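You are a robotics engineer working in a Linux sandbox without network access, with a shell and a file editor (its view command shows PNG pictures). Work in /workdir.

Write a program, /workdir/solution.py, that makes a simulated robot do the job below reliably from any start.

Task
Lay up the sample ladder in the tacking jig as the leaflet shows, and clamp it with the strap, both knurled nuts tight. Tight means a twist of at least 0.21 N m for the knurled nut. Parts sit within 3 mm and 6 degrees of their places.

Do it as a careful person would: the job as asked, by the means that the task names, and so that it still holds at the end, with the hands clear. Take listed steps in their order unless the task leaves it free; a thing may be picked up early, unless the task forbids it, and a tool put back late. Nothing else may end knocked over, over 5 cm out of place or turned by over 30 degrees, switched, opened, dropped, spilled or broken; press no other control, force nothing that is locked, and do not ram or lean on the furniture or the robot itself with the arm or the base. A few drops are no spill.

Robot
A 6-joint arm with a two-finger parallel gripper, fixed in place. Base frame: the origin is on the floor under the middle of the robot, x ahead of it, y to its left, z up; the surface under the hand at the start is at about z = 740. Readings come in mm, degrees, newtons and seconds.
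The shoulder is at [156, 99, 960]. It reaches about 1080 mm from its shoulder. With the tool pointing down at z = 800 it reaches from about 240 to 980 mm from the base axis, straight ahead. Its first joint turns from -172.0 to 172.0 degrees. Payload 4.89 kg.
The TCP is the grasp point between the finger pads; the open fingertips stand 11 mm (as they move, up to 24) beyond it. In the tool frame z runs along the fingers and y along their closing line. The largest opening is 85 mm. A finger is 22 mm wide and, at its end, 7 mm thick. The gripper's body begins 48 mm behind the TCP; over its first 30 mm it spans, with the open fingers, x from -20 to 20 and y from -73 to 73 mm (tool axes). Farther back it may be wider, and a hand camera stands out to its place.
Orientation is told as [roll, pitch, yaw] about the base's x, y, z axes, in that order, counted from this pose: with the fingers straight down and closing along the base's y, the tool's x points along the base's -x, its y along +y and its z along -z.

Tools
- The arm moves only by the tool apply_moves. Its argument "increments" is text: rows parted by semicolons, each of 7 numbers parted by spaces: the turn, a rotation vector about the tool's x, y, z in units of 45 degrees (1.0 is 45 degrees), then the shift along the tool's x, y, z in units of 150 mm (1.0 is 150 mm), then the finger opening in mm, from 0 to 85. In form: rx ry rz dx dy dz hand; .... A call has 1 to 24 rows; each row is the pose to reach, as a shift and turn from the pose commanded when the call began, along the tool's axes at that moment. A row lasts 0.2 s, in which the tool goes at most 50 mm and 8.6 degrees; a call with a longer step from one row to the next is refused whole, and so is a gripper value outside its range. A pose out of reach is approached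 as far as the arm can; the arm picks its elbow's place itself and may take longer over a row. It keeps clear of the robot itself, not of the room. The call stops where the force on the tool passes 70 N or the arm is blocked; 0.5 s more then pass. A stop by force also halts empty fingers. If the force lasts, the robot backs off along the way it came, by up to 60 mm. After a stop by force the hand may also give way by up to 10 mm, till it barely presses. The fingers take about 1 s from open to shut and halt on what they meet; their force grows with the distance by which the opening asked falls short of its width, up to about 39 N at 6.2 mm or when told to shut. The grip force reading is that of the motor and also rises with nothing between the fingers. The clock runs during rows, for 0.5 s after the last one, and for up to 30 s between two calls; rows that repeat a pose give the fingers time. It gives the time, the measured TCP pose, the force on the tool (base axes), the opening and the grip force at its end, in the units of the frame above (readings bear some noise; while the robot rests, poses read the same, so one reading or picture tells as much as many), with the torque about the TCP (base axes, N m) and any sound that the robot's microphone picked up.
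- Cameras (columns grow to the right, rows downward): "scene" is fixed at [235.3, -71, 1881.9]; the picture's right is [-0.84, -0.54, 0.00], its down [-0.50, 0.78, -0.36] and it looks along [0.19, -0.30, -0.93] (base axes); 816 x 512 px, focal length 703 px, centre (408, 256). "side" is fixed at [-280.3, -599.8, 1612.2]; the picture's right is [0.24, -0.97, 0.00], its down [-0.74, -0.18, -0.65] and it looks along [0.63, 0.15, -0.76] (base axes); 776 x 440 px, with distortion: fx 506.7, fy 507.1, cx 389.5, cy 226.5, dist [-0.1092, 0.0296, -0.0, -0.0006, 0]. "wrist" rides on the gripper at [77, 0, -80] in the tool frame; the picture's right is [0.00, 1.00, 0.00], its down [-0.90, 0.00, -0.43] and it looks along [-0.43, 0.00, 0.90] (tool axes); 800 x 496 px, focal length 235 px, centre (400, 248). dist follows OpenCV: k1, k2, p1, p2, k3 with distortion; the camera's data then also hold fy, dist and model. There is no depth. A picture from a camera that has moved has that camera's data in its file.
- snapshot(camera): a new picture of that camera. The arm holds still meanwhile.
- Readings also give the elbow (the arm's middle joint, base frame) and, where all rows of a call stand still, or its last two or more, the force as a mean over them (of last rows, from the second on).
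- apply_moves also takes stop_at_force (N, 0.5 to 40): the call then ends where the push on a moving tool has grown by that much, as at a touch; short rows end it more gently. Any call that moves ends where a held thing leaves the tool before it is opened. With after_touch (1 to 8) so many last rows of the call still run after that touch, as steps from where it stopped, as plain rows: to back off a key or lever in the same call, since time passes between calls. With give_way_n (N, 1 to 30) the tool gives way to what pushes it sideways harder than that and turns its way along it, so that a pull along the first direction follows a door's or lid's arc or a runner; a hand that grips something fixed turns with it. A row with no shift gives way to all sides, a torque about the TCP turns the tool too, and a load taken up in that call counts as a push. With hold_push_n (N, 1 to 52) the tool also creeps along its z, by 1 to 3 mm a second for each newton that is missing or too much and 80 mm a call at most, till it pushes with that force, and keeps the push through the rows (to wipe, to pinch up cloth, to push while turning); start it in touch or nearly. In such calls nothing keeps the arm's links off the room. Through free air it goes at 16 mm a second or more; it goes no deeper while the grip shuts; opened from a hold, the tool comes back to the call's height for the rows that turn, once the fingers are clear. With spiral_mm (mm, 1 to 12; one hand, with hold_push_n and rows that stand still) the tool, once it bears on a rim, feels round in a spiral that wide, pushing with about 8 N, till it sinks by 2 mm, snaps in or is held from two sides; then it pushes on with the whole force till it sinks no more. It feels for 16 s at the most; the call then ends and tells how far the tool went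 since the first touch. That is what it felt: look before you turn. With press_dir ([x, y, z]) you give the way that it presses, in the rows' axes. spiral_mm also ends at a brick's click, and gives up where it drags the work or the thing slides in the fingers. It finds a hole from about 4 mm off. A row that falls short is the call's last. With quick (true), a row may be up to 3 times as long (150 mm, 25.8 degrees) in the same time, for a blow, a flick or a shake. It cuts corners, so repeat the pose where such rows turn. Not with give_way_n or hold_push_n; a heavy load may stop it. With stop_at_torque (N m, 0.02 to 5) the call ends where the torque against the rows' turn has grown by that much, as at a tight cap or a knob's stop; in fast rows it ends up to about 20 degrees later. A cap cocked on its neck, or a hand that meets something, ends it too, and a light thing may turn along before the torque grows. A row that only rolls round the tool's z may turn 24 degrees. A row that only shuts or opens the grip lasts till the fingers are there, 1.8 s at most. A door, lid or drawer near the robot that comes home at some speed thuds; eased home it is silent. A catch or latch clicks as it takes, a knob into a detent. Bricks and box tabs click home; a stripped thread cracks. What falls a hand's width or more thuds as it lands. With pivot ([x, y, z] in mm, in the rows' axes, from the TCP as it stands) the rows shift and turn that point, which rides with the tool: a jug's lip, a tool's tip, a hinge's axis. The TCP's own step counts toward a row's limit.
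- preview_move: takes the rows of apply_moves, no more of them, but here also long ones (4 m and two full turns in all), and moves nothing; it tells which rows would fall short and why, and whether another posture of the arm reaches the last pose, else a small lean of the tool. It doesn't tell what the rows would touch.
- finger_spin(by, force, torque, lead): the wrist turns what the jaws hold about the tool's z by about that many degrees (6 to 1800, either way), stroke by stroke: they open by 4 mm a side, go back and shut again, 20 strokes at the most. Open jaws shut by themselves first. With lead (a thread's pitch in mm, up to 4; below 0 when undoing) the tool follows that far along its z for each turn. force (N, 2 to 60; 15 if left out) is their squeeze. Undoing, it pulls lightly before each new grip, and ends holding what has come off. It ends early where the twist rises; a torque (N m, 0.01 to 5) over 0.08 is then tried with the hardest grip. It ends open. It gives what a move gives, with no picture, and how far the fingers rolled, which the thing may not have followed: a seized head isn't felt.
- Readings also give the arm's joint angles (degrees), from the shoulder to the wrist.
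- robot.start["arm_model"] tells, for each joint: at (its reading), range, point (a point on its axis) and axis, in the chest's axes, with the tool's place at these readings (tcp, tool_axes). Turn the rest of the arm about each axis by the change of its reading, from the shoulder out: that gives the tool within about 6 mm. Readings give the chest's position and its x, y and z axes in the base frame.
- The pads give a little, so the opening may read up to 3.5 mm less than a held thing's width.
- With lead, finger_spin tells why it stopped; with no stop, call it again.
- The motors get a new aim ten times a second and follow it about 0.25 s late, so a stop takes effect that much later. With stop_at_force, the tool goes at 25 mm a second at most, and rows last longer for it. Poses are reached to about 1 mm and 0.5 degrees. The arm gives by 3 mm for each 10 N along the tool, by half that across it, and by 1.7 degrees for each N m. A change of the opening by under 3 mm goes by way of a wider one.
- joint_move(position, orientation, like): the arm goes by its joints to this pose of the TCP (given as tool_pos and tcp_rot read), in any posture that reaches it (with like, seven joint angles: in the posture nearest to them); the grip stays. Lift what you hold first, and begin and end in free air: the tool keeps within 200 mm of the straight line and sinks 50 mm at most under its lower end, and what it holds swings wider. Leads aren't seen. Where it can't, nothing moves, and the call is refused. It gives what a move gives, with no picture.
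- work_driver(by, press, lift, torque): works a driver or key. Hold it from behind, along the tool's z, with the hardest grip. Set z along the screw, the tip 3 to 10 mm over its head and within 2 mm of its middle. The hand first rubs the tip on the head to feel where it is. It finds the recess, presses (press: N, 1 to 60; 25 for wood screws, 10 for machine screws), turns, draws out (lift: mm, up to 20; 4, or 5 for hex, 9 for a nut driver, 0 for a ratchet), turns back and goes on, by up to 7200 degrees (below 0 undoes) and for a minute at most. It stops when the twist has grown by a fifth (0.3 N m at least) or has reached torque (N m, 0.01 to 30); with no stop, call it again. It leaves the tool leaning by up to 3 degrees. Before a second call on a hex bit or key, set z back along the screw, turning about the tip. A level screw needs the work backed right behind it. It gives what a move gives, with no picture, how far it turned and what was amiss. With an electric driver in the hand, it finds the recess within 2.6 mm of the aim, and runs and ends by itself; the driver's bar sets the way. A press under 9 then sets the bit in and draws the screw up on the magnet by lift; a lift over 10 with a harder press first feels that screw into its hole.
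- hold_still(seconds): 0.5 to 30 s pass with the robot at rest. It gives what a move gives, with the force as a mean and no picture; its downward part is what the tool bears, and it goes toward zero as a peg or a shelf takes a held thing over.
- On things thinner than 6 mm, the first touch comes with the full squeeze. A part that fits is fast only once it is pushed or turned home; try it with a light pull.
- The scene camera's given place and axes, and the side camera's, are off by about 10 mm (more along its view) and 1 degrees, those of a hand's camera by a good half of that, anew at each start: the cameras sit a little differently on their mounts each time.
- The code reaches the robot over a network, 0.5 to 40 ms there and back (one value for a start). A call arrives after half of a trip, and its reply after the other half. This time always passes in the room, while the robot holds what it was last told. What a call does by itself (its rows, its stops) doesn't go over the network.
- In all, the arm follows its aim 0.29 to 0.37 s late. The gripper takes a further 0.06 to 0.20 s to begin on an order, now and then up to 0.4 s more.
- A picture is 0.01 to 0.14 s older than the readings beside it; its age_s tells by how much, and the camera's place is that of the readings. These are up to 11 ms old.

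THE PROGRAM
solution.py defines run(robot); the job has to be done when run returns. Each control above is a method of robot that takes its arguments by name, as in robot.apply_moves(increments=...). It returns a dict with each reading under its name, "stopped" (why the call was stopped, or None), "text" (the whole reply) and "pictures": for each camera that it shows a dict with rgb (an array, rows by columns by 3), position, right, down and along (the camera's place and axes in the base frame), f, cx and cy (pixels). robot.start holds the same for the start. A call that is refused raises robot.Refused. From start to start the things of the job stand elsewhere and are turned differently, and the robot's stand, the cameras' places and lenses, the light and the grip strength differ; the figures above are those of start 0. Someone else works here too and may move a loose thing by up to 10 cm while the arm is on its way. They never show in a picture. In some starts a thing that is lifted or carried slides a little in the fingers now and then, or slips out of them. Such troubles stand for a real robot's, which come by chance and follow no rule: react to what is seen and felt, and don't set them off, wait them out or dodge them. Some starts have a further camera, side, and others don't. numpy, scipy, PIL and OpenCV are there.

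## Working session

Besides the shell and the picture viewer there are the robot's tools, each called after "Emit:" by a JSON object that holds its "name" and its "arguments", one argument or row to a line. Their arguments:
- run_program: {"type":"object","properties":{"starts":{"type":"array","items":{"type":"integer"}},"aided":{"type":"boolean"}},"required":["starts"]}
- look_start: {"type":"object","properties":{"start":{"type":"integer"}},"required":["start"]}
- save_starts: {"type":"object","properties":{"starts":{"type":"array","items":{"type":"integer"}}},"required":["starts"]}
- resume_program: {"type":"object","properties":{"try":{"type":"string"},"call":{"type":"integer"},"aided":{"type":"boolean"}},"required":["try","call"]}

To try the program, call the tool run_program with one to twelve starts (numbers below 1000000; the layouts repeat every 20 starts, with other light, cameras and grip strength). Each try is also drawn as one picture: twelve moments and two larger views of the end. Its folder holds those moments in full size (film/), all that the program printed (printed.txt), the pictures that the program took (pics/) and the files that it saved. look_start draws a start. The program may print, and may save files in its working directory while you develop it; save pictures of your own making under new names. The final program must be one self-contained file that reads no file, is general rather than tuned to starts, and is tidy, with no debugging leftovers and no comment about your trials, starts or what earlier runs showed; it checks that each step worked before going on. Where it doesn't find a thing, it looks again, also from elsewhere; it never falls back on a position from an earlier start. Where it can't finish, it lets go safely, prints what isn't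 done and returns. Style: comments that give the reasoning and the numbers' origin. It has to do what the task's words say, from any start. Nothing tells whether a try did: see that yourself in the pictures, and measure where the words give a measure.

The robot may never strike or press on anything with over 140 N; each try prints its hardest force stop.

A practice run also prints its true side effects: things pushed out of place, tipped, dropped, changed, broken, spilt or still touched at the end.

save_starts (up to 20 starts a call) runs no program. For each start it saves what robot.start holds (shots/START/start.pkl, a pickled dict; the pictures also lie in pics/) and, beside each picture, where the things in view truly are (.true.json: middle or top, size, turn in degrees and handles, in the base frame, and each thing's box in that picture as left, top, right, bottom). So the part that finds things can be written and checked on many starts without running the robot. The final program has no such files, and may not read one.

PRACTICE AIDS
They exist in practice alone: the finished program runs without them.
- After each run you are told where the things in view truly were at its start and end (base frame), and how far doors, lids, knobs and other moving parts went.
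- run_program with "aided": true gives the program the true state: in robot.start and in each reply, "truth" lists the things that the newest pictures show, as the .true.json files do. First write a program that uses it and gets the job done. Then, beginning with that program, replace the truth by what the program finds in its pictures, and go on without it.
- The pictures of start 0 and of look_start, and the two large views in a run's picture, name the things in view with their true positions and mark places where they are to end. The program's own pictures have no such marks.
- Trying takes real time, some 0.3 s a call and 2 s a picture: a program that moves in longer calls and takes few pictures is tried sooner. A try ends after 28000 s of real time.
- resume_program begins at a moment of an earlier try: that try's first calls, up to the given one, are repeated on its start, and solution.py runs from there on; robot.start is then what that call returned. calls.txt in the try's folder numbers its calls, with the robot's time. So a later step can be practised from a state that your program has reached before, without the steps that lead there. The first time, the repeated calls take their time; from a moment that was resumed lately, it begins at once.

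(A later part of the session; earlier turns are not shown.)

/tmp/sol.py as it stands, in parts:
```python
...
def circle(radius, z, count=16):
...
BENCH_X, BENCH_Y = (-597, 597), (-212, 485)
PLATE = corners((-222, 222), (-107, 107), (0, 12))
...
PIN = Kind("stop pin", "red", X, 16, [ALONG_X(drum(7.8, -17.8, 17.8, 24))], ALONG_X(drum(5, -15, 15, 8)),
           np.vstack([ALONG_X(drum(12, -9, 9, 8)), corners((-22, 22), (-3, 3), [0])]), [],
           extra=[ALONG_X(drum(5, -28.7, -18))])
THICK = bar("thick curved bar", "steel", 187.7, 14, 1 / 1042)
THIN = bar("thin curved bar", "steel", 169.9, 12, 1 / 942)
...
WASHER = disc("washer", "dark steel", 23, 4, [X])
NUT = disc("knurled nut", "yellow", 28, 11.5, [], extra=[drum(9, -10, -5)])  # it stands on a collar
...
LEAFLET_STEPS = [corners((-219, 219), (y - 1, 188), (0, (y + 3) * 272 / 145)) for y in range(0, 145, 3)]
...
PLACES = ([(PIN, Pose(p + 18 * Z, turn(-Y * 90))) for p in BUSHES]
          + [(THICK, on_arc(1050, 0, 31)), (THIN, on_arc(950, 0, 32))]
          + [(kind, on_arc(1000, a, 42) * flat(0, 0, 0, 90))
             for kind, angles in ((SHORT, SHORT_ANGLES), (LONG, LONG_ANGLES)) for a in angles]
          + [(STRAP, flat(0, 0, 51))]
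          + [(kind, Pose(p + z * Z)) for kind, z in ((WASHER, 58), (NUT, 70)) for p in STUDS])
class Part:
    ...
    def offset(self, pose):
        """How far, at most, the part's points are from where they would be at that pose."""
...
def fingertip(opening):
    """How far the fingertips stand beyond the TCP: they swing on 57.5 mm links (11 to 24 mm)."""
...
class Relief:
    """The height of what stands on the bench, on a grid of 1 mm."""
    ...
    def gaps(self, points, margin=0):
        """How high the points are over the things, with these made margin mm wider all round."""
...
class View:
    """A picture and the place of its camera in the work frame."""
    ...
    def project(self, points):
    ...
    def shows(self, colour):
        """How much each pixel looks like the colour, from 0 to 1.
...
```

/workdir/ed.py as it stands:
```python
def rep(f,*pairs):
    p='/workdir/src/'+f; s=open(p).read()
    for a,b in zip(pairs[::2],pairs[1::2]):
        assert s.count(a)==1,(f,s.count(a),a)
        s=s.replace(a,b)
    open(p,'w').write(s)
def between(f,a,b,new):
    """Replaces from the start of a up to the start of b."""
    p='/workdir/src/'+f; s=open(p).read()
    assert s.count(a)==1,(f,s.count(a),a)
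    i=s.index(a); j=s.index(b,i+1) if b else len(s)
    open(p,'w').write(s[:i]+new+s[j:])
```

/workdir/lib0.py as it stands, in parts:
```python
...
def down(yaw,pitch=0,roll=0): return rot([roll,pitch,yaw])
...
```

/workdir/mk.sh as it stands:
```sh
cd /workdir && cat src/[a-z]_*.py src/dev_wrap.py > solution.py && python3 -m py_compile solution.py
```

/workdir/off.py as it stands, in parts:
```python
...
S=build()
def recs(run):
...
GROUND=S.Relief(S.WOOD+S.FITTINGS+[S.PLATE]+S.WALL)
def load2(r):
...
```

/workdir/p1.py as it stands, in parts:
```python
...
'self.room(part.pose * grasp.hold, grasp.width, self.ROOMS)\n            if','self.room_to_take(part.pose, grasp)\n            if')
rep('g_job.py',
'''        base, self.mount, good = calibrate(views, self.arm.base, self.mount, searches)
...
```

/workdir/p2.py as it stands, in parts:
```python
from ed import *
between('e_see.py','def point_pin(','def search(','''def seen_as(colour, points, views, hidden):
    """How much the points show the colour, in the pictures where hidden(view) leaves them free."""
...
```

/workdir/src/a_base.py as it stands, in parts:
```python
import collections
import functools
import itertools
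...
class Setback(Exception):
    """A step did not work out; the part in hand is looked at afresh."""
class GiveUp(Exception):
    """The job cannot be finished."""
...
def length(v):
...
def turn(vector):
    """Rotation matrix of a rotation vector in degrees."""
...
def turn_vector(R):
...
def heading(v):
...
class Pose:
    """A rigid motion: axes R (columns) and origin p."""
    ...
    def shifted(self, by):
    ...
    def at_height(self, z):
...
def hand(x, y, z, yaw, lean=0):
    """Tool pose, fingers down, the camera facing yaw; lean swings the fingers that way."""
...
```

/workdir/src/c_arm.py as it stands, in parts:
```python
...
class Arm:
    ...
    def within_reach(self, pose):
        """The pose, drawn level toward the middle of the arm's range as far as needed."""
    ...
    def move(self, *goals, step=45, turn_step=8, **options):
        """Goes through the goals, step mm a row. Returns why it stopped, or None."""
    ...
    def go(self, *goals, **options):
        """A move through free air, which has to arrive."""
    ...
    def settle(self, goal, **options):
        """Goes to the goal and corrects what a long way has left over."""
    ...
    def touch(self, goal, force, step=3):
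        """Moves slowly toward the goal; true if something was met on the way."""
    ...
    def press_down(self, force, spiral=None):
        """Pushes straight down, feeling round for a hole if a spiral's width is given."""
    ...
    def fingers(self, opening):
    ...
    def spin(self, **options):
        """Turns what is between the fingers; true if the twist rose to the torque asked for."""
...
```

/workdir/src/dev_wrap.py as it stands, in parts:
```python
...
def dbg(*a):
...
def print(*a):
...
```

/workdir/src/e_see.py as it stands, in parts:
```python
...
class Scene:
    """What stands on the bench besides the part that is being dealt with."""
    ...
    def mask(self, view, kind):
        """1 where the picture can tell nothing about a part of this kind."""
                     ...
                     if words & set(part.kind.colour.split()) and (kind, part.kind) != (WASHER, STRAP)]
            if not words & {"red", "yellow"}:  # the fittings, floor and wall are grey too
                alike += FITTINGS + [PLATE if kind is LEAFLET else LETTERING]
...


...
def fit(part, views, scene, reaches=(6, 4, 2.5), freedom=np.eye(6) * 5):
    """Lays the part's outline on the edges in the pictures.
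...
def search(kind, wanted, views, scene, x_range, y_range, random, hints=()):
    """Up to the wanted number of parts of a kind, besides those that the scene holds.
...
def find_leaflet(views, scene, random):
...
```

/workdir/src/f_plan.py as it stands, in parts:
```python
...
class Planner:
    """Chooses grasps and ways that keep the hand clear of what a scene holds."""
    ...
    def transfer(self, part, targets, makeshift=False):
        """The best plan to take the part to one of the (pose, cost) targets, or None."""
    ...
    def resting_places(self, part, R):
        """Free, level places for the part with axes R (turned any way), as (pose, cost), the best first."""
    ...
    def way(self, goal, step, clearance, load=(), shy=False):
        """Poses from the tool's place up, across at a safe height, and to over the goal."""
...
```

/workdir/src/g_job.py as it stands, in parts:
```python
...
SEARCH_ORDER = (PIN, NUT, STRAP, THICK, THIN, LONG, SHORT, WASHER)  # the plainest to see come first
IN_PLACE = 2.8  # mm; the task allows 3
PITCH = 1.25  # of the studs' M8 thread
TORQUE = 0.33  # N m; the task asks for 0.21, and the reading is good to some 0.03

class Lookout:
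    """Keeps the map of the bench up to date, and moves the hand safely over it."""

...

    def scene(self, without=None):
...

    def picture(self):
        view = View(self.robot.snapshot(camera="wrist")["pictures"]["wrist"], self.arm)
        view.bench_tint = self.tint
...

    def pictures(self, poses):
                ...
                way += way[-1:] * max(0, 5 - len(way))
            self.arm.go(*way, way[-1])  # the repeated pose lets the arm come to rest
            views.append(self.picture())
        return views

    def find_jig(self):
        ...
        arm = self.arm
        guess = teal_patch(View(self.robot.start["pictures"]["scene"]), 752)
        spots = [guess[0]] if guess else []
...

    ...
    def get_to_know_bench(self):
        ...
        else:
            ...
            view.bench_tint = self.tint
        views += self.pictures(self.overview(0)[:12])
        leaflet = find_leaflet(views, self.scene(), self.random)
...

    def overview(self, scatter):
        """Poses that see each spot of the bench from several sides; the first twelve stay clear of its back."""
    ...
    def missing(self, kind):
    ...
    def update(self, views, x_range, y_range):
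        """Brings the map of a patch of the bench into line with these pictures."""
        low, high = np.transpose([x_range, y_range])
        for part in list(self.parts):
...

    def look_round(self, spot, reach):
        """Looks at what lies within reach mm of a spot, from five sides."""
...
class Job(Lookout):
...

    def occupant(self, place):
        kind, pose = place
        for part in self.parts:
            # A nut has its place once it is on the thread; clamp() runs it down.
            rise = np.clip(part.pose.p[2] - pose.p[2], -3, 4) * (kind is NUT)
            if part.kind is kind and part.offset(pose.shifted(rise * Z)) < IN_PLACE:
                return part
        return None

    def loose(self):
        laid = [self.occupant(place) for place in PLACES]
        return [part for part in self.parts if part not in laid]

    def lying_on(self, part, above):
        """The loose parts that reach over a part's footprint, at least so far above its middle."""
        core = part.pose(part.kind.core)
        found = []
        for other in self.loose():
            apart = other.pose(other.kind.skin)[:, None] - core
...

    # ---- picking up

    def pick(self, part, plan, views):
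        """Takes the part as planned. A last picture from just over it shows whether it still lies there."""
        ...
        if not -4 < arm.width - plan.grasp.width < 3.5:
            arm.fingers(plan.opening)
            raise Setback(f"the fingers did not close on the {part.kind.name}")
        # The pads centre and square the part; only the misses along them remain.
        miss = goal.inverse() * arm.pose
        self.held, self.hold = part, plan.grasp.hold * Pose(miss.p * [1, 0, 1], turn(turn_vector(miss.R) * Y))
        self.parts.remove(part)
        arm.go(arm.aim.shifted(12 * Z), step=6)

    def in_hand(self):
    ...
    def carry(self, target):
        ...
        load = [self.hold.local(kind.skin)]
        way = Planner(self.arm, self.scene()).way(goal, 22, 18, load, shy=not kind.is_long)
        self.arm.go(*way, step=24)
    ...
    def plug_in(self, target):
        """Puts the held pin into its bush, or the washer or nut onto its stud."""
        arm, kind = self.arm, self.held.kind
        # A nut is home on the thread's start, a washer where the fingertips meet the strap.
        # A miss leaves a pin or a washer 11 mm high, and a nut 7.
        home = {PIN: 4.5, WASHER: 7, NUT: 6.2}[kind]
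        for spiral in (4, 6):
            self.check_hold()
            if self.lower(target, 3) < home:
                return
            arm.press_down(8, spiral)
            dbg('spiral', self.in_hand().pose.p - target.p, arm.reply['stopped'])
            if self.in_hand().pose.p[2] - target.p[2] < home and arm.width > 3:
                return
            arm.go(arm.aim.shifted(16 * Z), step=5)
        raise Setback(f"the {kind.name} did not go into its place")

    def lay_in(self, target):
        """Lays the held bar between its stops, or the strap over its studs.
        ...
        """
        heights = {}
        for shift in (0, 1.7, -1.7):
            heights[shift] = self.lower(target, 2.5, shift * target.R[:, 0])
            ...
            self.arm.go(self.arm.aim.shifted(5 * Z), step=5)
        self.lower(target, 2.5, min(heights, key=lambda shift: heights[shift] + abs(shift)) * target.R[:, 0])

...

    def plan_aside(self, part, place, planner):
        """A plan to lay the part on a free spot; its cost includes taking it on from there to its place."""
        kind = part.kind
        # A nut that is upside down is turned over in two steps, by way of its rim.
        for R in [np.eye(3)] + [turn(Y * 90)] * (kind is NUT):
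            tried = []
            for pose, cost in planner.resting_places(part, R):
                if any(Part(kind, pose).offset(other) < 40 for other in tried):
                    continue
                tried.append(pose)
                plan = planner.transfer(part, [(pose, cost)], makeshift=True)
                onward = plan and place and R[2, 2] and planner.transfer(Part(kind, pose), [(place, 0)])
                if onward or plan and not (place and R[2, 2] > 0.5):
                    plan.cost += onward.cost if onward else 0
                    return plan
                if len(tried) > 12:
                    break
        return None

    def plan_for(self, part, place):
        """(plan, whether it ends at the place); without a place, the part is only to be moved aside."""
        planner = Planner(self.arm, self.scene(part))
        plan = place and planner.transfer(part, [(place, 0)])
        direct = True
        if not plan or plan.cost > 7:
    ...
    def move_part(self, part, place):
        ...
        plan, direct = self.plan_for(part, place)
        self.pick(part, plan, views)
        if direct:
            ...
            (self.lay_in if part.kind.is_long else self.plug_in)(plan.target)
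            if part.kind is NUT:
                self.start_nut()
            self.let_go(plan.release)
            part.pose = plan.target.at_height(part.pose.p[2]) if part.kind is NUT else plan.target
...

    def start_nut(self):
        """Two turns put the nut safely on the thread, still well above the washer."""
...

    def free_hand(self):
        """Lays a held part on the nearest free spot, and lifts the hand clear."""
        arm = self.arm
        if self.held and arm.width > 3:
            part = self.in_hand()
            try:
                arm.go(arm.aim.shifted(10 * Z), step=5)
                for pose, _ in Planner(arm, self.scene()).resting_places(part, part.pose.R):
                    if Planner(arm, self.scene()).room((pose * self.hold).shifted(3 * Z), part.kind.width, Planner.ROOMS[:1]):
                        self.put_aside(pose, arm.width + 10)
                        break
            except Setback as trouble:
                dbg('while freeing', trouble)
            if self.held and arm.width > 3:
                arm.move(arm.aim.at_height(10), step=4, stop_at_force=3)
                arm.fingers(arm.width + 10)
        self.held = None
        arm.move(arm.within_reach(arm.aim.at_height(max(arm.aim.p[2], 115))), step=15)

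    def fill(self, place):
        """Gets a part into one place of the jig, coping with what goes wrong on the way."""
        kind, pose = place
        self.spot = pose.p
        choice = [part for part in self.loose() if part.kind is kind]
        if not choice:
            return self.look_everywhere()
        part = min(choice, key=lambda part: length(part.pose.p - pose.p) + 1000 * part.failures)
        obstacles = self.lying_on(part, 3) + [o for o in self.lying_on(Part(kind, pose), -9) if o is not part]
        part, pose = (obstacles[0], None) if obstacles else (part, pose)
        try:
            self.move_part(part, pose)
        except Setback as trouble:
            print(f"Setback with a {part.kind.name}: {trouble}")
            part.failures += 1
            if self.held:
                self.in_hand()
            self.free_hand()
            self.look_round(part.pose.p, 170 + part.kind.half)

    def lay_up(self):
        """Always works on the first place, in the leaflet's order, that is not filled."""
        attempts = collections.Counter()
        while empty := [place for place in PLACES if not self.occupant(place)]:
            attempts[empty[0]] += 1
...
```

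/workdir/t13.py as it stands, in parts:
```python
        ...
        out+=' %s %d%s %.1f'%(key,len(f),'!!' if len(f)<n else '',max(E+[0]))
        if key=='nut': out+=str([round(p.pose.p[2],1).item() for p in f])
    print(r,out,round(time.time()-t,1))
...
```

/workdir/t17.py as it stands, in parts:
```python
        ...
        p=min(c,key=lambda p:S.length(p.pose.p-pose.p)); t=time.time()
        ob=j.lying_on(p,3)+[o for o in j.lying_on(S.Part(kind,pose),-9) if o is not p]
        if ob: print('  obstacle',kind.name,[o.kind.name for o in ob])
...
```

```bash
cd /workdir && cat > /tmp/e2.py <<'EOF'
import sys; sys.path.insert(0,'/workdir')
from ed import *
F='g_job.py'
rep(F,
'''class Lookout:
''','''def lying_on(part, above, others):
    """Those of the others that reach over a part's footprint, at least so far above its middle."""
    core = part.pose(part.kind.core)
    found = []
    for other in others:
        apart = other.pose(other.kind.skin)[:, None] - core
        near = length(apart[..., :2]) < (part.kind.width / 2 if part.kind.is_long else 4)
        if other is not part and (near & (apart[..., 2] > above)).any():
            found.append(other)
    return found


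class Lookout:
''',
'''    def picture(self):
''','''    def occupant(self, place):
        kind, pose = place
        for part in self.parts:
            # A nut has its place once it is on the thread; clamp() runs it down.
            rise = np.clip(part.pose.p[2] - pose.p[2], 0, 5) * (kind is NUT)
            if part.kind is kind and part.offset(pose.shifted(rise * Z)) < IN_PLACE:
                return part
        return None

    def laid(self):
        return list(filter(None, map(self.occupant, PLACES)))

    def loose(self):
        laid = self.laid()
        return [part for part in self.parts if part not in laid]

    def picture(self):
''',
'''            self.arm.go(*way, way[-1])  # the repeated pose lets the arm come to rest
''','''            self.arm.move(*way, way[-1])  # the repeated pose lets the arm come to rest
''',
'''View(self.robot.start["pictures"]["scene"])''','''View(self.robot.snapshot(camera="scene")["pictures"]["scene"])''')
between(F,'        views += self.pictures(self.overview(0)[:12])','    def overview','''        for scatter in (0, 20, 20):
            views += self.pictures(self.overview(scatter)[:12])
            if leaflet := find_leaflet(views, self.scene(), self.random):
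                break
        else:
            raise GiveUp("the leaflet, which the hand has to keep clear of, was not found")
        dbg('leaflet', leaflet.pose.p, heading(leaflet.pose.R[:, 0]))
        self.leaflet = leaflet.pieces
        self.ground = Relief([leaflet.pose(piece) for piece in LEAFLET_STEPS], self.ground)
        self.update(views + self.pictures(self.overview(0)[12:]), BENCH_X, BENCH_Y)

''')
between(F,'        low, high = np.transpose([x_range, y_range])','    def look_round','''        def in_patch(pose):
            return x_range[0] < pose.p[0] < x_range[1] and y_range[0] < pose.p[1] < y_range[1]

        hints = [place for place in PLACES if not self.occupant(place)]
        for part in sorted(self.parts, key=lambda part: -part.pose.p[2]):
            # What bears a laid part is mostly hidden, and can't have moved without it.
            laid = self.laid()
            if in_patch(part.pose) and not (part in laid and lying_on(part, 3, laid[laid.index(part):])):
                pose, agreement = fit(part, views, self.scene(part), (4, 2.5), np.eye(6)[:3] * 0.15)
                dbg('  check', part.kind.name, part.pose.p, pose.p, agreement)
                if agreement is not None and (agreement < 0.5 or part.offset(pose) > 2):
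                    dbg('gone', part.kind.name, part.pose.p, pose.p, agreement)
                    self.parts.remove(part)
                    hints.append((part.kind, part.pose))
        for _ in range(2):  # a part that lies on another is only believed once that is known
            count = len(self.parts)
            for kind in filter(self.missing, SEARCH_ORDER):
                found = search(kind, self.missing(kind), views, self.scene(), x_range, y_range, self.random,
                               [pose for k, pose in hints if k is kind and in_patch(pose)])
                self.parts += found
                dbg('found', kind.name, [part.pose.p for part in found], 'missing', self.missing(kind))
            if len(self.parts) == count:
                break

    def inspect_jig(self):
        poses = [hand(x, y, 135, 90) for x, y in ((-210, 90), (-130, 10), (0, 90), (130, 10), (210, 90))]
        self.update(self.pictures(poses), (-240, 240), (-125, 125))

''')
between(F,'''    def occupant(self, place):
        kind, pose = place
        for part in self.parts:
            # A nut has its place once it is on the thread; clamp() runs it down.
            rise = np.clip(part.pose.p[2] - pose.p[2], -3, 4)''','    # ---- picking up','')
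rep(F,'def pick(self, part, plan, views):','def pick(self, part, plan):','self.pick(part, plan, views)','self.pick(part, plan)',
'''        self.held, self.hold = part, plan.grasp.hold * Pose(miss.p * [1, 0, 1], turn(turn_vector(miss.R) * Y))
        self.parts.remove(part)
        arm.go(arm.aim.shifted(12 * Z), step=6)
''','''        if arm.touch(arm.aim.shifted(12 * Z), 18, step=5):  # the strap, the heaviest, weighs 8 N
            raise Setback(f"the {part.kind.name} is caught")
        self.held, self.hold = part, plan.grasp.hold * Pose(miss.p * [1, 0, 1], turn(turn_vector(miss.R) * Y))
        self.parts.remove(part)
''',
'''            arm.fingers(plan.opening)
            raise Setback(f"the fingers did not''','''            raise Setback(f"the fingers did not''',
'way(goal, 22, 18, load','way(goal, 22, 22, load')
between(F,'        arm, kind = self.arm, self.held.kind\n        # A nut is home','    def lay_in','''        arm, kind = self.arm, self.held.kind
        # A nut is home on the thread's start, a washer where the fingertips meet the strap.
        # A miss leaves a pin or a washer 11 mm high. With a nut it doesn't show, so that is always felt for.
        home = {PIN: 4.5, WASHER: 7, NUT: 10}[kind]
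        for spiral in (4, 6):
            self.check_hold()
            if self.lower(target, 3) < home and kind is not NUT:
                return
            arm.press_down(8, spiral)
            dbg('spiral', self.in_hand().pose.p - target.p, arm.reply['stopped'])
            if self.in_hand().pose.p[2] - target.p[2] < home and arm.width > 3:
                return
            arm.go(arm.aim.shifted(16 * Z), step=5)
        raise Setback(f"the {kind.name} did not go into its place")

''')
between(F,'        heights = {}\n','        self.lower(target, 2.5, min(','''        heights, start = {}, self.arm.aim.p[2]
        for shift in (0, 2, -2):
            heights[shift] = self.lower(target, 2.5, shift * target.R[:, 0])
            if heights[shift] < max(3.5, heights[0] - 4):
                return
            self.arm.go(self.arm.aim.at_height(start), step=8)
''')
between(F,'    def plan_aside','    def plan_for','''    def plan_aside(self, part, place, planner):
        """A plan to lay the part on a free spot; its cost includes taking it on from there to its place."""
        kind = part.kind
        on_end, level = turn(-90 * Y), np.eye(3)
        for stance in {PIN: (on_end, level), NUT: (level, on_end)}.get(kind, [level]):
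            # A nut that is upside down is turned over in two steps, by way of its rim.
            goes_on = place and not (kind is NUT and stance is on_end)
            tried = []
            for pose, cost in planner.resting_places(part, stance):
                if any(Part(kind, pose).offset(other) < 40 for other in tried):
                    continue
                tried.append(pose)
                plan = planner.transfer(part, [(pose, cost)], makeshift=True)
                onward = plan and goes_on and planner.transfer(Part(kind, pose), [(place, 0)])
                if onward or plan and not goes_on:
                    plan.cost += onward.cost if onward else 0
                    return plan
                if len(tried) > 12:
                    break
        return None

''')
rep(F,'''        plan = place and planner.transfer(part, [(place, 0)])
''','''        # A nut that leans on something would go on askew, so it is first stood on the bench.
        askew = part.kind is NUT and abs(planner.relief.gaps(part.pose(circle(6, -10)))).max() > 1.5
        plan = place and not askew and planner.transfer(part, [(place, 0)])
''',
'''            if part.kind is NUT:
                self.start_nut()
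''','''            if part.kind is NUT:  # two turns put it safely on the thread, still well above the washer
                self.arm.spin(by=720, lead=PITCH, torque=TORQUE)
''')
between(F,'    def start_nut','    def free_hand','')
between(F,'''            if self.held and arm.width > 3:
                arm.move(arm.aim.at_height(10)''',None,'''            if self.held and arm.width > 3:
                arm.move(arm.aim.at_height(10), step=4, stop_at_force=3)
        if arm.opening == 0 and arm.width > 3:
            arm.fingers(arm.width + 8)
        self.held = None
        arm.move(arm.within_reach(arm.aim.at_height(max(arm.aim.p[2], 115))), step=15)

    def next_part(self, place):
        """The part to be moved so that a place gets filled, and whether it goes there rather than aside."""
        kind, pose = place
        loose = self.loose()
        movable = [part for part in loose if part.failures < 3]
        in_the_way = lying_on(Part(kind, pose), -9, movable)
        if kind not in (PIN, THICK, THIN):  # whatever has strayed into the jig would be caged from here on
            in_the_way += [part for part in movable if (abs(part.pose.p) < PLATE.max(0))[:2].all()]
        part = min(in_the_way or [part for part in loose if part.kind is kind],
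                   key=lambda part: length(part.pose.p - pose.p) + 1000 * part.failures)
        while on_top := [other for other in lying_on(part, 3, movable) if other.pose.p[2] > part.pose.p[2] - 3]:
            movable = [other for other in movable if other is not part]
            part = on_top[0]
        return part, part.kind is kind and all(other is part for other in in_the_way)

    def fill(self, place):
        """Takes a step toward getting a part into one place, coping with what goes wrong on the way."""
        kind, pose = place
        if not any(part.kind is kind for part in self.loose()):
            return self.look_everywhere()
        part, goes_there = self.next_part(place)
        try:
            self.move_part(part, pose if goes_there else None)
        except Setback as trouble:
            print(f"Setback with a {part.kind.name}: {trouble}")
            part.failures += 1
            if self.held:
                self.in_hand()
            self.free_hand()
            self.look_round(part.pose.p, 170 + part.kind.half)

    def lay_up(self, places):
        """Always works on the first place, in the leaflet's order, that is not filled."""
        attempts = collections.Counter()
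        while empty := [place for place in places if not self.occupant(place)]:
            attempts[empty[0]] += 1
            if attempts[empty[0]] > 14:
                raise GiveUp(f"no {empty[0][0].name} could be brought to its place")
            dbg('==== place', PLACES.index(empty[0]), empty[0][0].name, 'attempt', attempts[empty[0]], 't', self.arm.reply['time_s'])
            self.fill(empty[0])

    def run_down(self, place):
        """Turns the nut at this place farther down; true if it is now tight on its washer."""
        arm, nut, seat = self.arm, self.occupant(place), place[1]
        arm.opening = 44
        over = hand(*seat.p[:2], 115, 90)
        arm.go(*Planner(arm, self.scene()).way(over, 44, 10), over)
        nut.pose, agreement = fit(Part(NUT, seat.at_height(nut.pose.p[2])), [self.picture()], self.scene(nut),
                                  (8, 4, 2.5), np.eye(6)[2:3] * 3)
        gap = nut.pose.p[2] - seat.p[2]
        dbg('nut', seat.p[0], gap, agreement)
        if (agreement or 0) < 0.4:
            raise Setback("the nut is not on its stud")
        grip = over.at_height(nut.pose.p[2] + fingertip(NUT.width) - 5)
        arm.settle(over)
        if arm.touch(grip, 10, step=5):
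            raise Setback("the fingers came down on something")
        firm = arm.spin(by=max(150, (gap - 1) / PITCH * 360), lead=PITCH, torque=TORQUE)
        nut.pose = seat.shifted(Z * max(0, gap + arm.pose.p[2] - grip.p[2]))
        arm.go(arm.aim.at_height(115), step=15)
        return firm and gap < IN_PLACE

    def clamp(self):
        """Runs both nuts down by turns, as one alone would lever the strap's other end up."""
        firm = 0
        for place in itertools.islice(itertools.cycle(PLACES[:-3:-1]), 30):
            self.lay_up(PLACES)
            try:
                firm = firm + 1 if self.run_down(place) else 0
            except Setback as trouble:
                print(f"Setback with a {NUT.name}: {trouble}")
                firm = 0
                self.free_hand()
                self.look_round(place[1].p, 180)
            if firm == 4:  # each is tried again once the other is tight
                self.tight = True
                return

    def work(self):
        self.get_to_know_bench()
        self.lay_up(PLACES[:-5])
        self.inspect_jig()  # before the strap covers it all
        self.clamp()
        self.inspect_jig()

    def report(self):
        undone = [f"a {place[0].name} is not in its place" for place in PLACES if not self.occupant(place)]
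        undone += ["the nuts are not tight"] * (not self.tight)
        print("Not done: " + "; ".join(dict.fromkeys(undone)) if undone else "The ladder is laid up and clamped.")


def run(robot):
    job = Job(robot)
    try:
        job.work()
    except (GiveUp, Setback) as trouble:
        print(f"Stopped: {trouble}")
        with contextlib.suppress(Setback):
            job.free_hand()
    job.report()
''')
rep(F,'''            try:
                arm.go(arm.aim.shifted(10 * Z), step=5)
''','''            with contextlib.suppress(Setback):
                arm.go(arm.aim.shifted(10 * Z), step=5)
''','''            except Setback as trouble:
                dbg('while freeing', trouble)
''','')
rep('a_base.py','import functools','import contextlib\nimport functools')
EOF
python3 /tmp/e2.py && sh mk.sh && sed -i 's/ob=j.lying_on(p,3)+\[o for o in j.lying_on(S.Part(kind,pose),-9) if o is not p\]/q,g=j.next_part((kind,pose)); ob=[] if g else [q]/' t17.py && sed -i 's/str(\[round(p.pose.p\[2\],1).item() for p in f\])/str([(round(p.pose.p[2],1).item(),round(p.pose.R[2,2],1).item()) for p in f])/' t13.py && (python3 t13.py 0 & python3 t13.py 1; wait) | cut -c1-200; python3 - <<'EOF'
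from off import *
R=recs('008_start4'); print(R[0][2].keys()); print(R[5][2].keys()); print([ (n,r.keys()) for n,k,r in R if n=='snapshot'][0])
EOF
```

```text
005_start26  pin 4 1.5 strap 1 0.6 thick 1 1.0 thin 1 1.6 long 2 1.3 short 6 1.1 nut 2 0.0[(10.0, 1.0), (10.0, 1.0)] washer 2 0.6 28.9
006_start2  pin 4 0.9 strap 1 0.4 thick 1 0.5 thin 1 1.4 long 2 1.0 short 6 1.0 nut 2 0.0[(10.0, 1.0), (10.0, 1.0)] washer 2 1.0 23.3
006_start5  pin 4 4.4 strap 1 1.0 thick 1 1.1 thin 1 0.7 long 2 0.8 short 6 0.8 nut 2 0.0[(10.0, 1.0), (10.0, 1.0)] washer 2 0.8 23.2
006_start8  pin 4 0.8 strap 1 0.3 thick 1 0.4 thin 1 1.1 long 2 1.2 short 6 0.9 nut 2 0.0[(10.0, 1.0), (10.0, 1.0)] washer 2 0.8 25.9
006_start12  pin 4 1.1 strap 1 0.7 thick 1 0.8 thin 1 1.0 long 2 0.6 short 6 1.5 nut 2 0.0[(10.0, 1.0), (10.0, 1.0)] washer 2 1.3 28.5
006_start17  pin 4 0.9 strap 1 0.2 thick 1 0.3 thin 1 1.1 long 2 0.9 short 6 1.1 nut 2 0.0[(10.0, 1.0), (10.0, 1.0)] washer 2 0.7 26.5
006_start19  pin 4 1.1 strap 1 1.1 thick 1 1.3 thin 1 2.4 long 2 0.7 short 6 0.5 nut 2 0.0[(10.0, 1.0), (10.0, 1.0)] washer 2 1.1 24.7
005_start23  pin 4 0.9 strap 1 0.6 thick 1 0.3 thin 1 0.8 long 2 0.7 short 6 1.2 nut 2 0.0[(10.0, 1.0), (10.0, 1.0)] washer 2 0.7 27.8
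006_start1  pin 4 0.7 strap 1 0.1 thick 1 0.4 thin 1 0.7 long 2 1.5 short 6 1.0 nut 2 0.0[(10.0, 1.0), (10.0, 1.0)] washer 2 0.8 25.9
006_start3  pin 4 0.9 strap 1 0.5 thick 1 1.0 thin 1 1.4 long 2 0.3 short 6 0.9 nut 2 0.0[(10.0, 1.0), (10.0, 1.0)] washer 2 0.7 27.8
006_start7  pin 4 0.6 strap 1 0.9 thick 1 1.5 thin 1 0.9 long 2 0.7 short 6 0.8 nut 2 0.0[(10.0, 1.0), (10.0, 1.0)] washer 2 0.7 26.3
006_start9  pin 4 1.0 strap 1 0.2 thick 1 0.4 thin 1 1.4 long 2 1.0 short 6 1.0 nut 2 0.0[(10.0, 1.0), (10.0, 1.0)] washer 2 1.0 26.9
006_start16  pin 4 0.8 strap 1 0.1 thick 1 0.8 thin 1 1.4 long 2 0.6 short 6 0.6 nut 2 0.0[(10.0, 1.0), (10.0, 1.0)] washer 2 0.9 29.8
006_start18  pin 4 1.2 strap 1 0.5 thick 1 1.3 thin 1 0.8 long 1!! 92.6 short 6 0.9 nut 2 0.0[(10.0, 1.0), (10.0, 1.0)] washer 2 1.0 21.9
dict_keys(['stopped', 'text', 'time_s', 'tool_pos', 'tcp_rot', 'ft_force', 'moment', 'grip_width', 'gripper_force', 'joint angles', 'elbow', 'chest position', 'chest axes', 'truth', 'pictures', 'arm_model'])
dict_keys(['stopped', 'text', 'time_s', 'tool_pos', 'tcp_rot', 'ft_force', 'moment', 'grip_width', 'gripper_force', 'joint angles', 'elbow', "joints allow a turn about the tool's z of", 'chest position', 'chest axes', 'truth', 'pictures'])
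('snapshot', dict_keys(['stopped', 'text', 'taken', 'truth', 'pictures']))
```

```bash
cd /workdir && cat > t27.py <<'EOF'
from off import *
S.dbg=lambda *a:print(*[round(float(x),2) if isinstance(x,(float,np.floating)) else x for x in a])
views,T,parts,lf,arm=load2('006_start18')
print([t for t in T if 'long' in t[0]])
parts=[p for p in parts if p.kind in (S.PIN,S.STRAP,S.THICK,S.THIN)]
for seed in range(6):
    log=[]; S.dbg=lambda *a:log.append(a)
    f=S.search(S.LONG,2,views,S.Scene(GROUND,lf.pieces,parts),S.BENCH_X,S.BENCH_Y,np.random.default_rng(seed))
    print(seed,len(f),len(log))
    if len(f)<2 or seed==0:
        for a in log: print(*[round(float(x),2) if isinstance(x,(float,np.floating)) else x for x in a])
EOF
python3 t27.py
```

```text
[('long end bar', array([347.1, -94.8,  24. ]), 0.0, 0), ('long end bar', array([350. ,  -1.4,  24. ]), 0.0, 0)]
0 2 15
  cand long end bar 0.96 [344.8 -96.2  29.1] [346.9 -95.1  24.4] 0.81
  cand long end bar 0.95 [350.9  -1.7  24.1] [349.9  -2.3  24.7] 0.84
  cand long end bar 0.9 [-375.8 -201.    47.1] [-375.4 -198.5   54.9] 0.45
  cand long end bar 0.9 [-374.9 -198.4   56.8] [-372.5 -195.7   63. ] 0.45
  cand long end bar 0.89 [ 394.5 -200.9   51.9] [ 402.5 -193.6   69.4] 0.5
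  cand long end bar 0.89 [ 363.1 -158.8   14.4] [ 365.5 -157.1   22.5] 0.25
  cand long end bar 0.89 [-479.7 -199.4   49.6] [-481.  -199.8   51.6] 0.94
  cand long end bar 0.89 [ 361.4 -125.2   17.1] [ 338.6 -126.2   23.9] 0.25
  cand long end bar 0.89 [ 380.6 -201.4   51. ] [ 390.8 -193.4   70. ] 0.54
  cand long end bar 0.88 [339.9 -95.3  22.1] [346.9 -95.   24.1] 0.82
  cand long end bar 0.88 [-431.9 -200.2   48.2] [-432.9 -199.4   52.3] 0.5
  cand long end bar 0.88 [345.3  -0.6  23. ] [349.9  -2.3  24.8] 0.83
  cand long end bar 0.88 [ 352.2 -157.5   22.1] [ 352.3 -157.1   23. ] 0.25
  cand long end bar 0.88 [ 431.5 -200.5   48.8] [ 440.8 -193.8   69.2] 0.5
  cand long end bar 0.87 [-473.  -201.6   45.8] [-474.9 -200.6   49. ] 0.75
1 2 15
2 2 15
3 2 15
4 2 15
5 2 15
```

```bash
cd /workdir && cat > t28.py <<'EOF'
from off import *
ims=[]
for r in ('006_start18','006_start7','006_start2','005_start23'):
    views,T,parts,lf,arm=load2(r)
    v=min(views,key=lambda v:S.length(v.camera.p[:2]-[-450,-180]))
    im=v.rgb.copy()
    sc=S.Scene(GROUND,lf.pieces,[])
    m=sc.mask(v,S.LONG); c=v.shows('steel or yellow')*(1-m)
    im[c>0.6]=im[c>0.6]//2+np.uint8([120,0,120])
    cv2.polylines(im,[np.int32(v.project([[-600,-212,0],[-200,-212,0]]))],False,(0,255,0))
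    ims.append(im[130:496,100:700])
cv2.imwrite('/tmp/a.png',np.vstack([np.hstack(ims[:2]),np.hstack(ims[2:])])[...,::-1])
EOF
python3 t28.py
```

```text
(no output)
```

View /tmp/a.png

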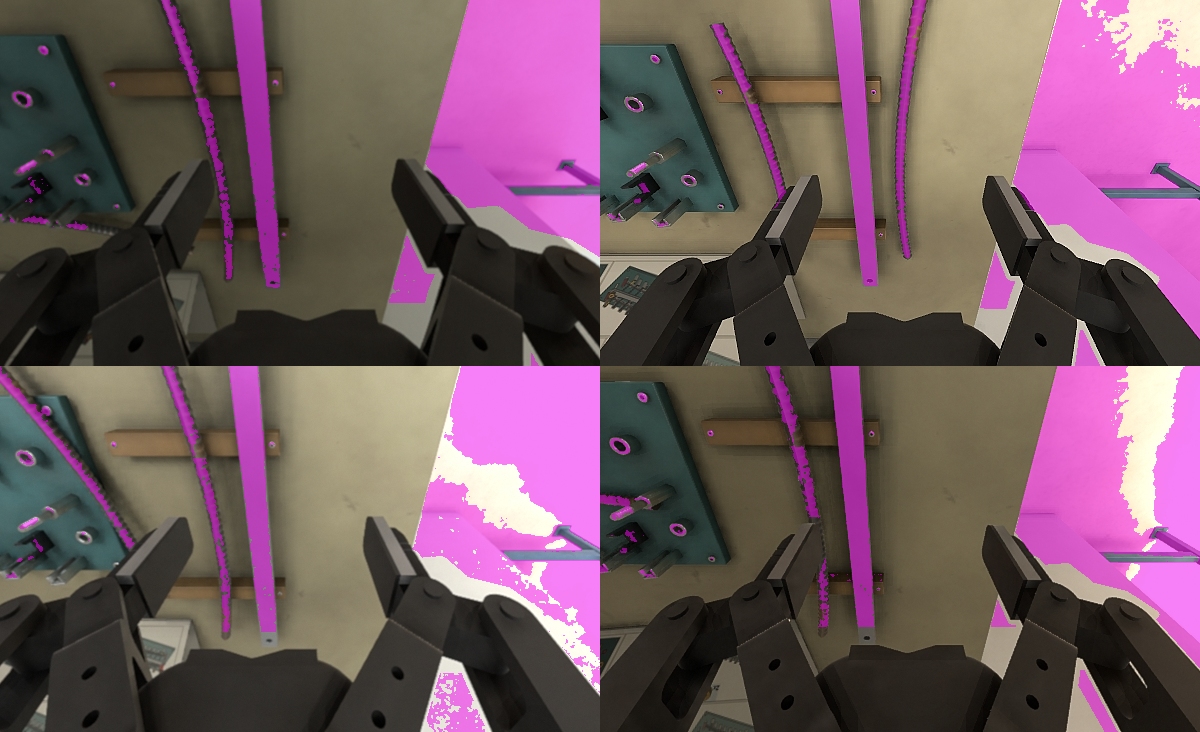

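```bash
cd /workdir && python3 - <<'EOF'
from ed import *
rep('e_see.py','if not words & {"red", "yellow"}:','if kind not in (PIN, NUT):')
EOF
sh mk.sh && (python3 t13.py 0 & python3 t13.py 1; wait) | cut -c1-130; python3 t17.py 2>&1 | cut -c1-170 | tail -50
```

```text
005_start26  pin 4 1.5 strap 1 0.6 thick 1 1.0 thin 1 1.6 long 2 1.2 short 6 1.0 nut 2 0.0[(10.0, 1.0), (10.0, 1.0)] washer 2 0.7 
006_start2  pin 4 0.9 strap 1 0.3 thick 1 0.5 thin 1 1.3 long 2 1.1 short 6 1.2 nut 2 0.0[(10.0, 1.0), (10.0, 1.0)] washer 2 1.0 2
006_start5  pin 4 1.5 strap 1 1.0 thick 1 1.1 thin 1 0.7 long 2 0.8 short 6 0.8 nut 2 0.0[(10.0, 1.0), (10.0, 1.0)] washer 2 0.8 2
006_start8  pin 4 0.8 strap 1 0.3 thick 1 0.4 thin 1 1.1 long 2 1.3 short 6 0.9 nut 2 0.0[(10.0, 1.0), (10.0, 1.0)] washer 2 0.8 2
006_start12  pin 4 1.1 strap 1 0.7 thick 1 0.8 thin 1 0.9 long 2 0.8 short 6 1.3 nut 2 0.0[(10.0, 1.0), (10.0, 1.0)] washer 2 1.3 
006_start17  pin 4 0.9 strap 1 0.2 thick 1 0.3 thin 1 1.1 long 2 1.1 short 6 0.9 nut 2 0.0[(10.0, 1.0), (10.0, 1.0)] washer 2 0.3 
006_start19  pin 4 1.0 strap 1 1.1 thick 1 1.3 thin 1 2.4 long 2 0.8 short 6 0.5 nut 2 0.0[(10.0, 1.0), (10.0, 1.0)] washer 2 1.1 
005_start23  pin 4 0.9 strap 1 0.6 thick 1 0.3 thin 1 0.8 long 2 0.9 short 6 1.1 nut 2 0.0[(10.0, 1.0), (10.0, 1.0)] washer 2 0.7 
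006_start1  pin 4 0.7 strap 1 0.1 thick 1 0.4 thin 1 0.7 long 2 0.8 short 6 1.3 nut 2 0.0[(10.0, 1.0), (10.0, 1.0)] washer 2 0.8 2
006_start3  pin 4 0.9 strap 1 0.5 thick 1 1.0 thin 1 1.4 long 2 0.5 short 6 0.9 nut 2 0.0[(10.0, 1.0), (10.0, 1.0)] washer 2 0.7 2
006_start7  pin 4 0.6 strap 1 0.9 thick 1 1.5 thin 1 0.9 long 2 0.7 short 6 0.9 nut 2 0.0[(10.0, 1.0), (10.0, 1.0)] washer 2 0.7 2
006_start9  pin 4 0.9 strap 1 0.2 thick 1 0.4 thin 1 1.4 long 2 1.0 short 6 1.0 nut 2 0.0[(10.0, 1.0), (10.0, 1.0)] washer 2 1.0 2
006_start16  pin 4 0.8 strap 1 0.1 thick 1 0.8 thin 1 1.4 long 2 0.8 short 6 0.6 nut 2 0.0[(10.0, 1.0), (10.0, 1.0)] washer 2 0.9 
006_start18  pin 4 1.2 strap 1 0.5 thick 1 1.5 thin 1 0.7 long 2 1.2 short 6 0.8 nut 2 0.0[(10.0, 1.0), (10.0, 1.0)] washer 2 1.0 
== 005_start23
   stop pin [238.1 -34.1  15.2] True 8.37 ((45, -5, 180, 0), 0, 6) 34 28 [-197.1   45.3   41.5] [(-3, 20), (75, 45)] 1.8
   thin curved bar [-9.7  0.9 18. ] True 6.6 ((0, 0, 180, 0), 0, 3) 30 17.0 [  0. -36.  32.] [(0, 0), (-180, 0)] 0.8
   knurled nut [316.5 341.7  10. ] False 6.5 ((20, 0, 180, 0), 0, 4.5) 46 40 [276. 312.  10.] [(90, 20), (90, 20)] 0.8
== 005_start26
   stop pin [307.6 271.1   8.8] False 14.41 ((0, 3, 0, 0), 0, 6) 34 28 [288.  240.    7.8] [(163, 0), (180, 0)] 3.7
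   thin curved bar [-239.1   -6.6    6. ] False 14.38 ((0, 25, 180, 0), 0, 4.5) 17.0 24 [-264.   72.   24.] [(85, 0), (88, 0)] 1.5
== 006_start1
   stop pin [362.5 282.8  28.3] True 3.0 ((75, 3, 0, 0), 0, 15.5) 34 28 [179.3 -53.1  41.5] [(90, 15), (90, 15)] 0.3
   stop pin [357.8 373.8  28.1] True 7.2 ((55, 3, 0, 0), 0, 15.5) 34 28 [197.1  45.3  41.5] [(90, 35), (165, 35)] 2.2
   thin curved bar [-448.   -33.2    6. ] True 6.3 ((0, 0, 180, 0), 0, 3) 30 17.0 [  0. -36.  32.] [(92, 0), (-180, 0)] 0.2
== 006_start2
   stop pin [348.2 324.9  28.5] True 3.0 ((75, 3, 0, 0), 0, 15.5) 34 28 [-197.1   45.3   41.5] [(90, 15), (90, 15)] 0.2
   stop pin [521.4 221.3  28.1] True 3.0 ((75, 3, 0, 0), 0, 15.5) 34 28 [197.1  45.3  41.5] [(90, 15), (90, 15)] 0.2
   thin curved bar [-229.4  -19.2   18.6] True 8.76 ((0, 0, 0, 0), 0, 3) 30 17.0 [  0. -36.  32.] [(106, 12), (0, 0)] 0.8
== 006_start3
   stop pin [238.1 -34.1  15.3] True 8.37 ((45, -5, 180, 0), 0, 6) 34 28 [-197.1   45.3   41.5] [(-4, 20), (75, 45)] 1.7
   thin curved bar [-9.6  0.2 18. ] True 6.6 ((0, 0, 0, 0), 0, 3) 30 17.0 [  0. -36.  32.] [(180, 0), (0, 0)] 0.2
   knurled nut [316.8 341.7  10. ] False 6.51 ((20, 0, 180, 0), 0, 4.5) 46 40 [276. 312.  10.] [(90, 20), (90, 20)] 0.8
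== 006_start5
   stop pin [426.4 329.8  27.3] True 7.2 ((55, 3, 0, 0), 0, 15.5) 34 28 [197.1  45.3  41.5] [(90, 35), (165, 35)] 1.8
   thin curved bar [-253.9  -11.5    7.7] False 18.19 ((0, 0, 180, 45), 0, 4.5) 30 24 [-264.   72.   24.] [(98, 4), (90, 45)] 2.4
== 006_start7
   stop pin [196.9 284.5  28.6] True 3.03 ((75, 3, 0, 0), 0, 15.5) 34 28 [197.1  45.3  41.5] [(135, 15), (135, 15)] 0.2
   thick curved bar [-448.6   18.2    7. ] False 5.34 ((10, 0, 180, 0), 0, 4.5) 32 26 [-348.   36.   25.] [(88, 10), (90, 10)] 4.1
   thin curved bar [-304.    40.9   24. ] True 6.3 ((0, 0, 0, 0), 0, 3) 30 17.0 [  0. -36.  32.] [(90, 0), (0, 0)] 0.2
   knurled nut [298.4 253.4  10. ] False 6.6 ((20, 0, 180, 0), 0, 4.5) 46 40 [240. 240.  10.] [(90, 20), (90, 20)] 0.8
== 006_start8
   stop pin [423.7 243.7  28.1] True 3.0 ((75, 3, 0, 0), 0, 15.5) 34 28 [-197.1   45.3   41.5] [(90, 15), (90, 15)] 0.2
   stop pin [493.1 200.6  28.3] True 3.0 ((75, 3, 0, 0), 0, 15.5) 34 28 [179.3 -53.1  41.5] [(90, 15), (90, 15)] 0.2
   stop pin [421.2 287.4  27.7] True 6.0 ((75, 3, 0, 0), -6.5, 4.5) 34 28 [197.1  45.3  41.5] [(75, 15), (75, 15)] 0.5
   thin curved bar [-182.3  -77.3   18.6] False 23.14 ((-10, -8, 0, 315), 0, 3) 20 24 [-300.  -12.   24.] [(131, 11), (125, 46)] 6.6
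== 006_start9
   thin curved bar [-213.9   37.1   18. ] False 12.74 ((0, -40, 180, 0), 0, 4.5) 20 24 [-264.   72.   24.] [(96, 0), (92, 0)] 0.9
== 006_start12
   thin curved bar [-304.    40.3   24. ] True 6.3 ((0, 0, 0, 0), 0, 3) 30 17.0 [  0. -36.  32.] [(90, 0), (0, 0)] 0.2
   knurled nut [515.9 181.9  10. ] False 7.47 ((20, 0, 180, 0), 0, 4.5) 46 40 [456.  48.  10.] [(90, 20), (90, 20)] 0.9
== 006_start16
   thin curved bar [-274.3   23.8   13. ] False 18.0 ((0, 0, 0, 30), 0, 4.5) 30 24 [-276.   72.   24.] [(77, 18), (90, 30)] 3.0
   knurled nut [503.1 260.7  10. ] False 6.47 ((20, 0, 180, 0), 0, 4.5) 46 40 [456. 264.  10.] [(90, 20), (90, 20)] 0.5
== 006_start17
   thin curved bar [-215.   -31.3   18.8] False 23.51 ((10, 85, 0, 330), 0, 8) 24 24 [-300.  -12.   24.] [(111, 16), (112, 31)] 4.3
== 006_start18
   stop pin [394.9 347.8  28.4] True 7.2 ((55, 3, 0, 0), 0, 15.5) 34 28 [197.1  45.3  41.5] [(90, 35), (165, 35)] 1.7
   thin curved bar [-138.   118.3   18.6] True 12.17 ((0, 0, 0, 0), 0, 2) 20 17.0 [  0. -36.  32.] [(169, 13), (0, 0)] 2.0
== 006_start19
   stop pin [320.2 265.9  28.5] True 3.0 ((75, 3, 0, 0), 0, 15.5) 34 28 [197.1  45.3  41.5] [(90, 15), (90, 15)] 0.2
   thin curved bar [-145.3  121.5    6. ] False 18.5 ((0, -110, 0, 0), 0, 3) 24 24 [-72. 144.   6.] [(9, 0), (7, 0)] 4.4
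```

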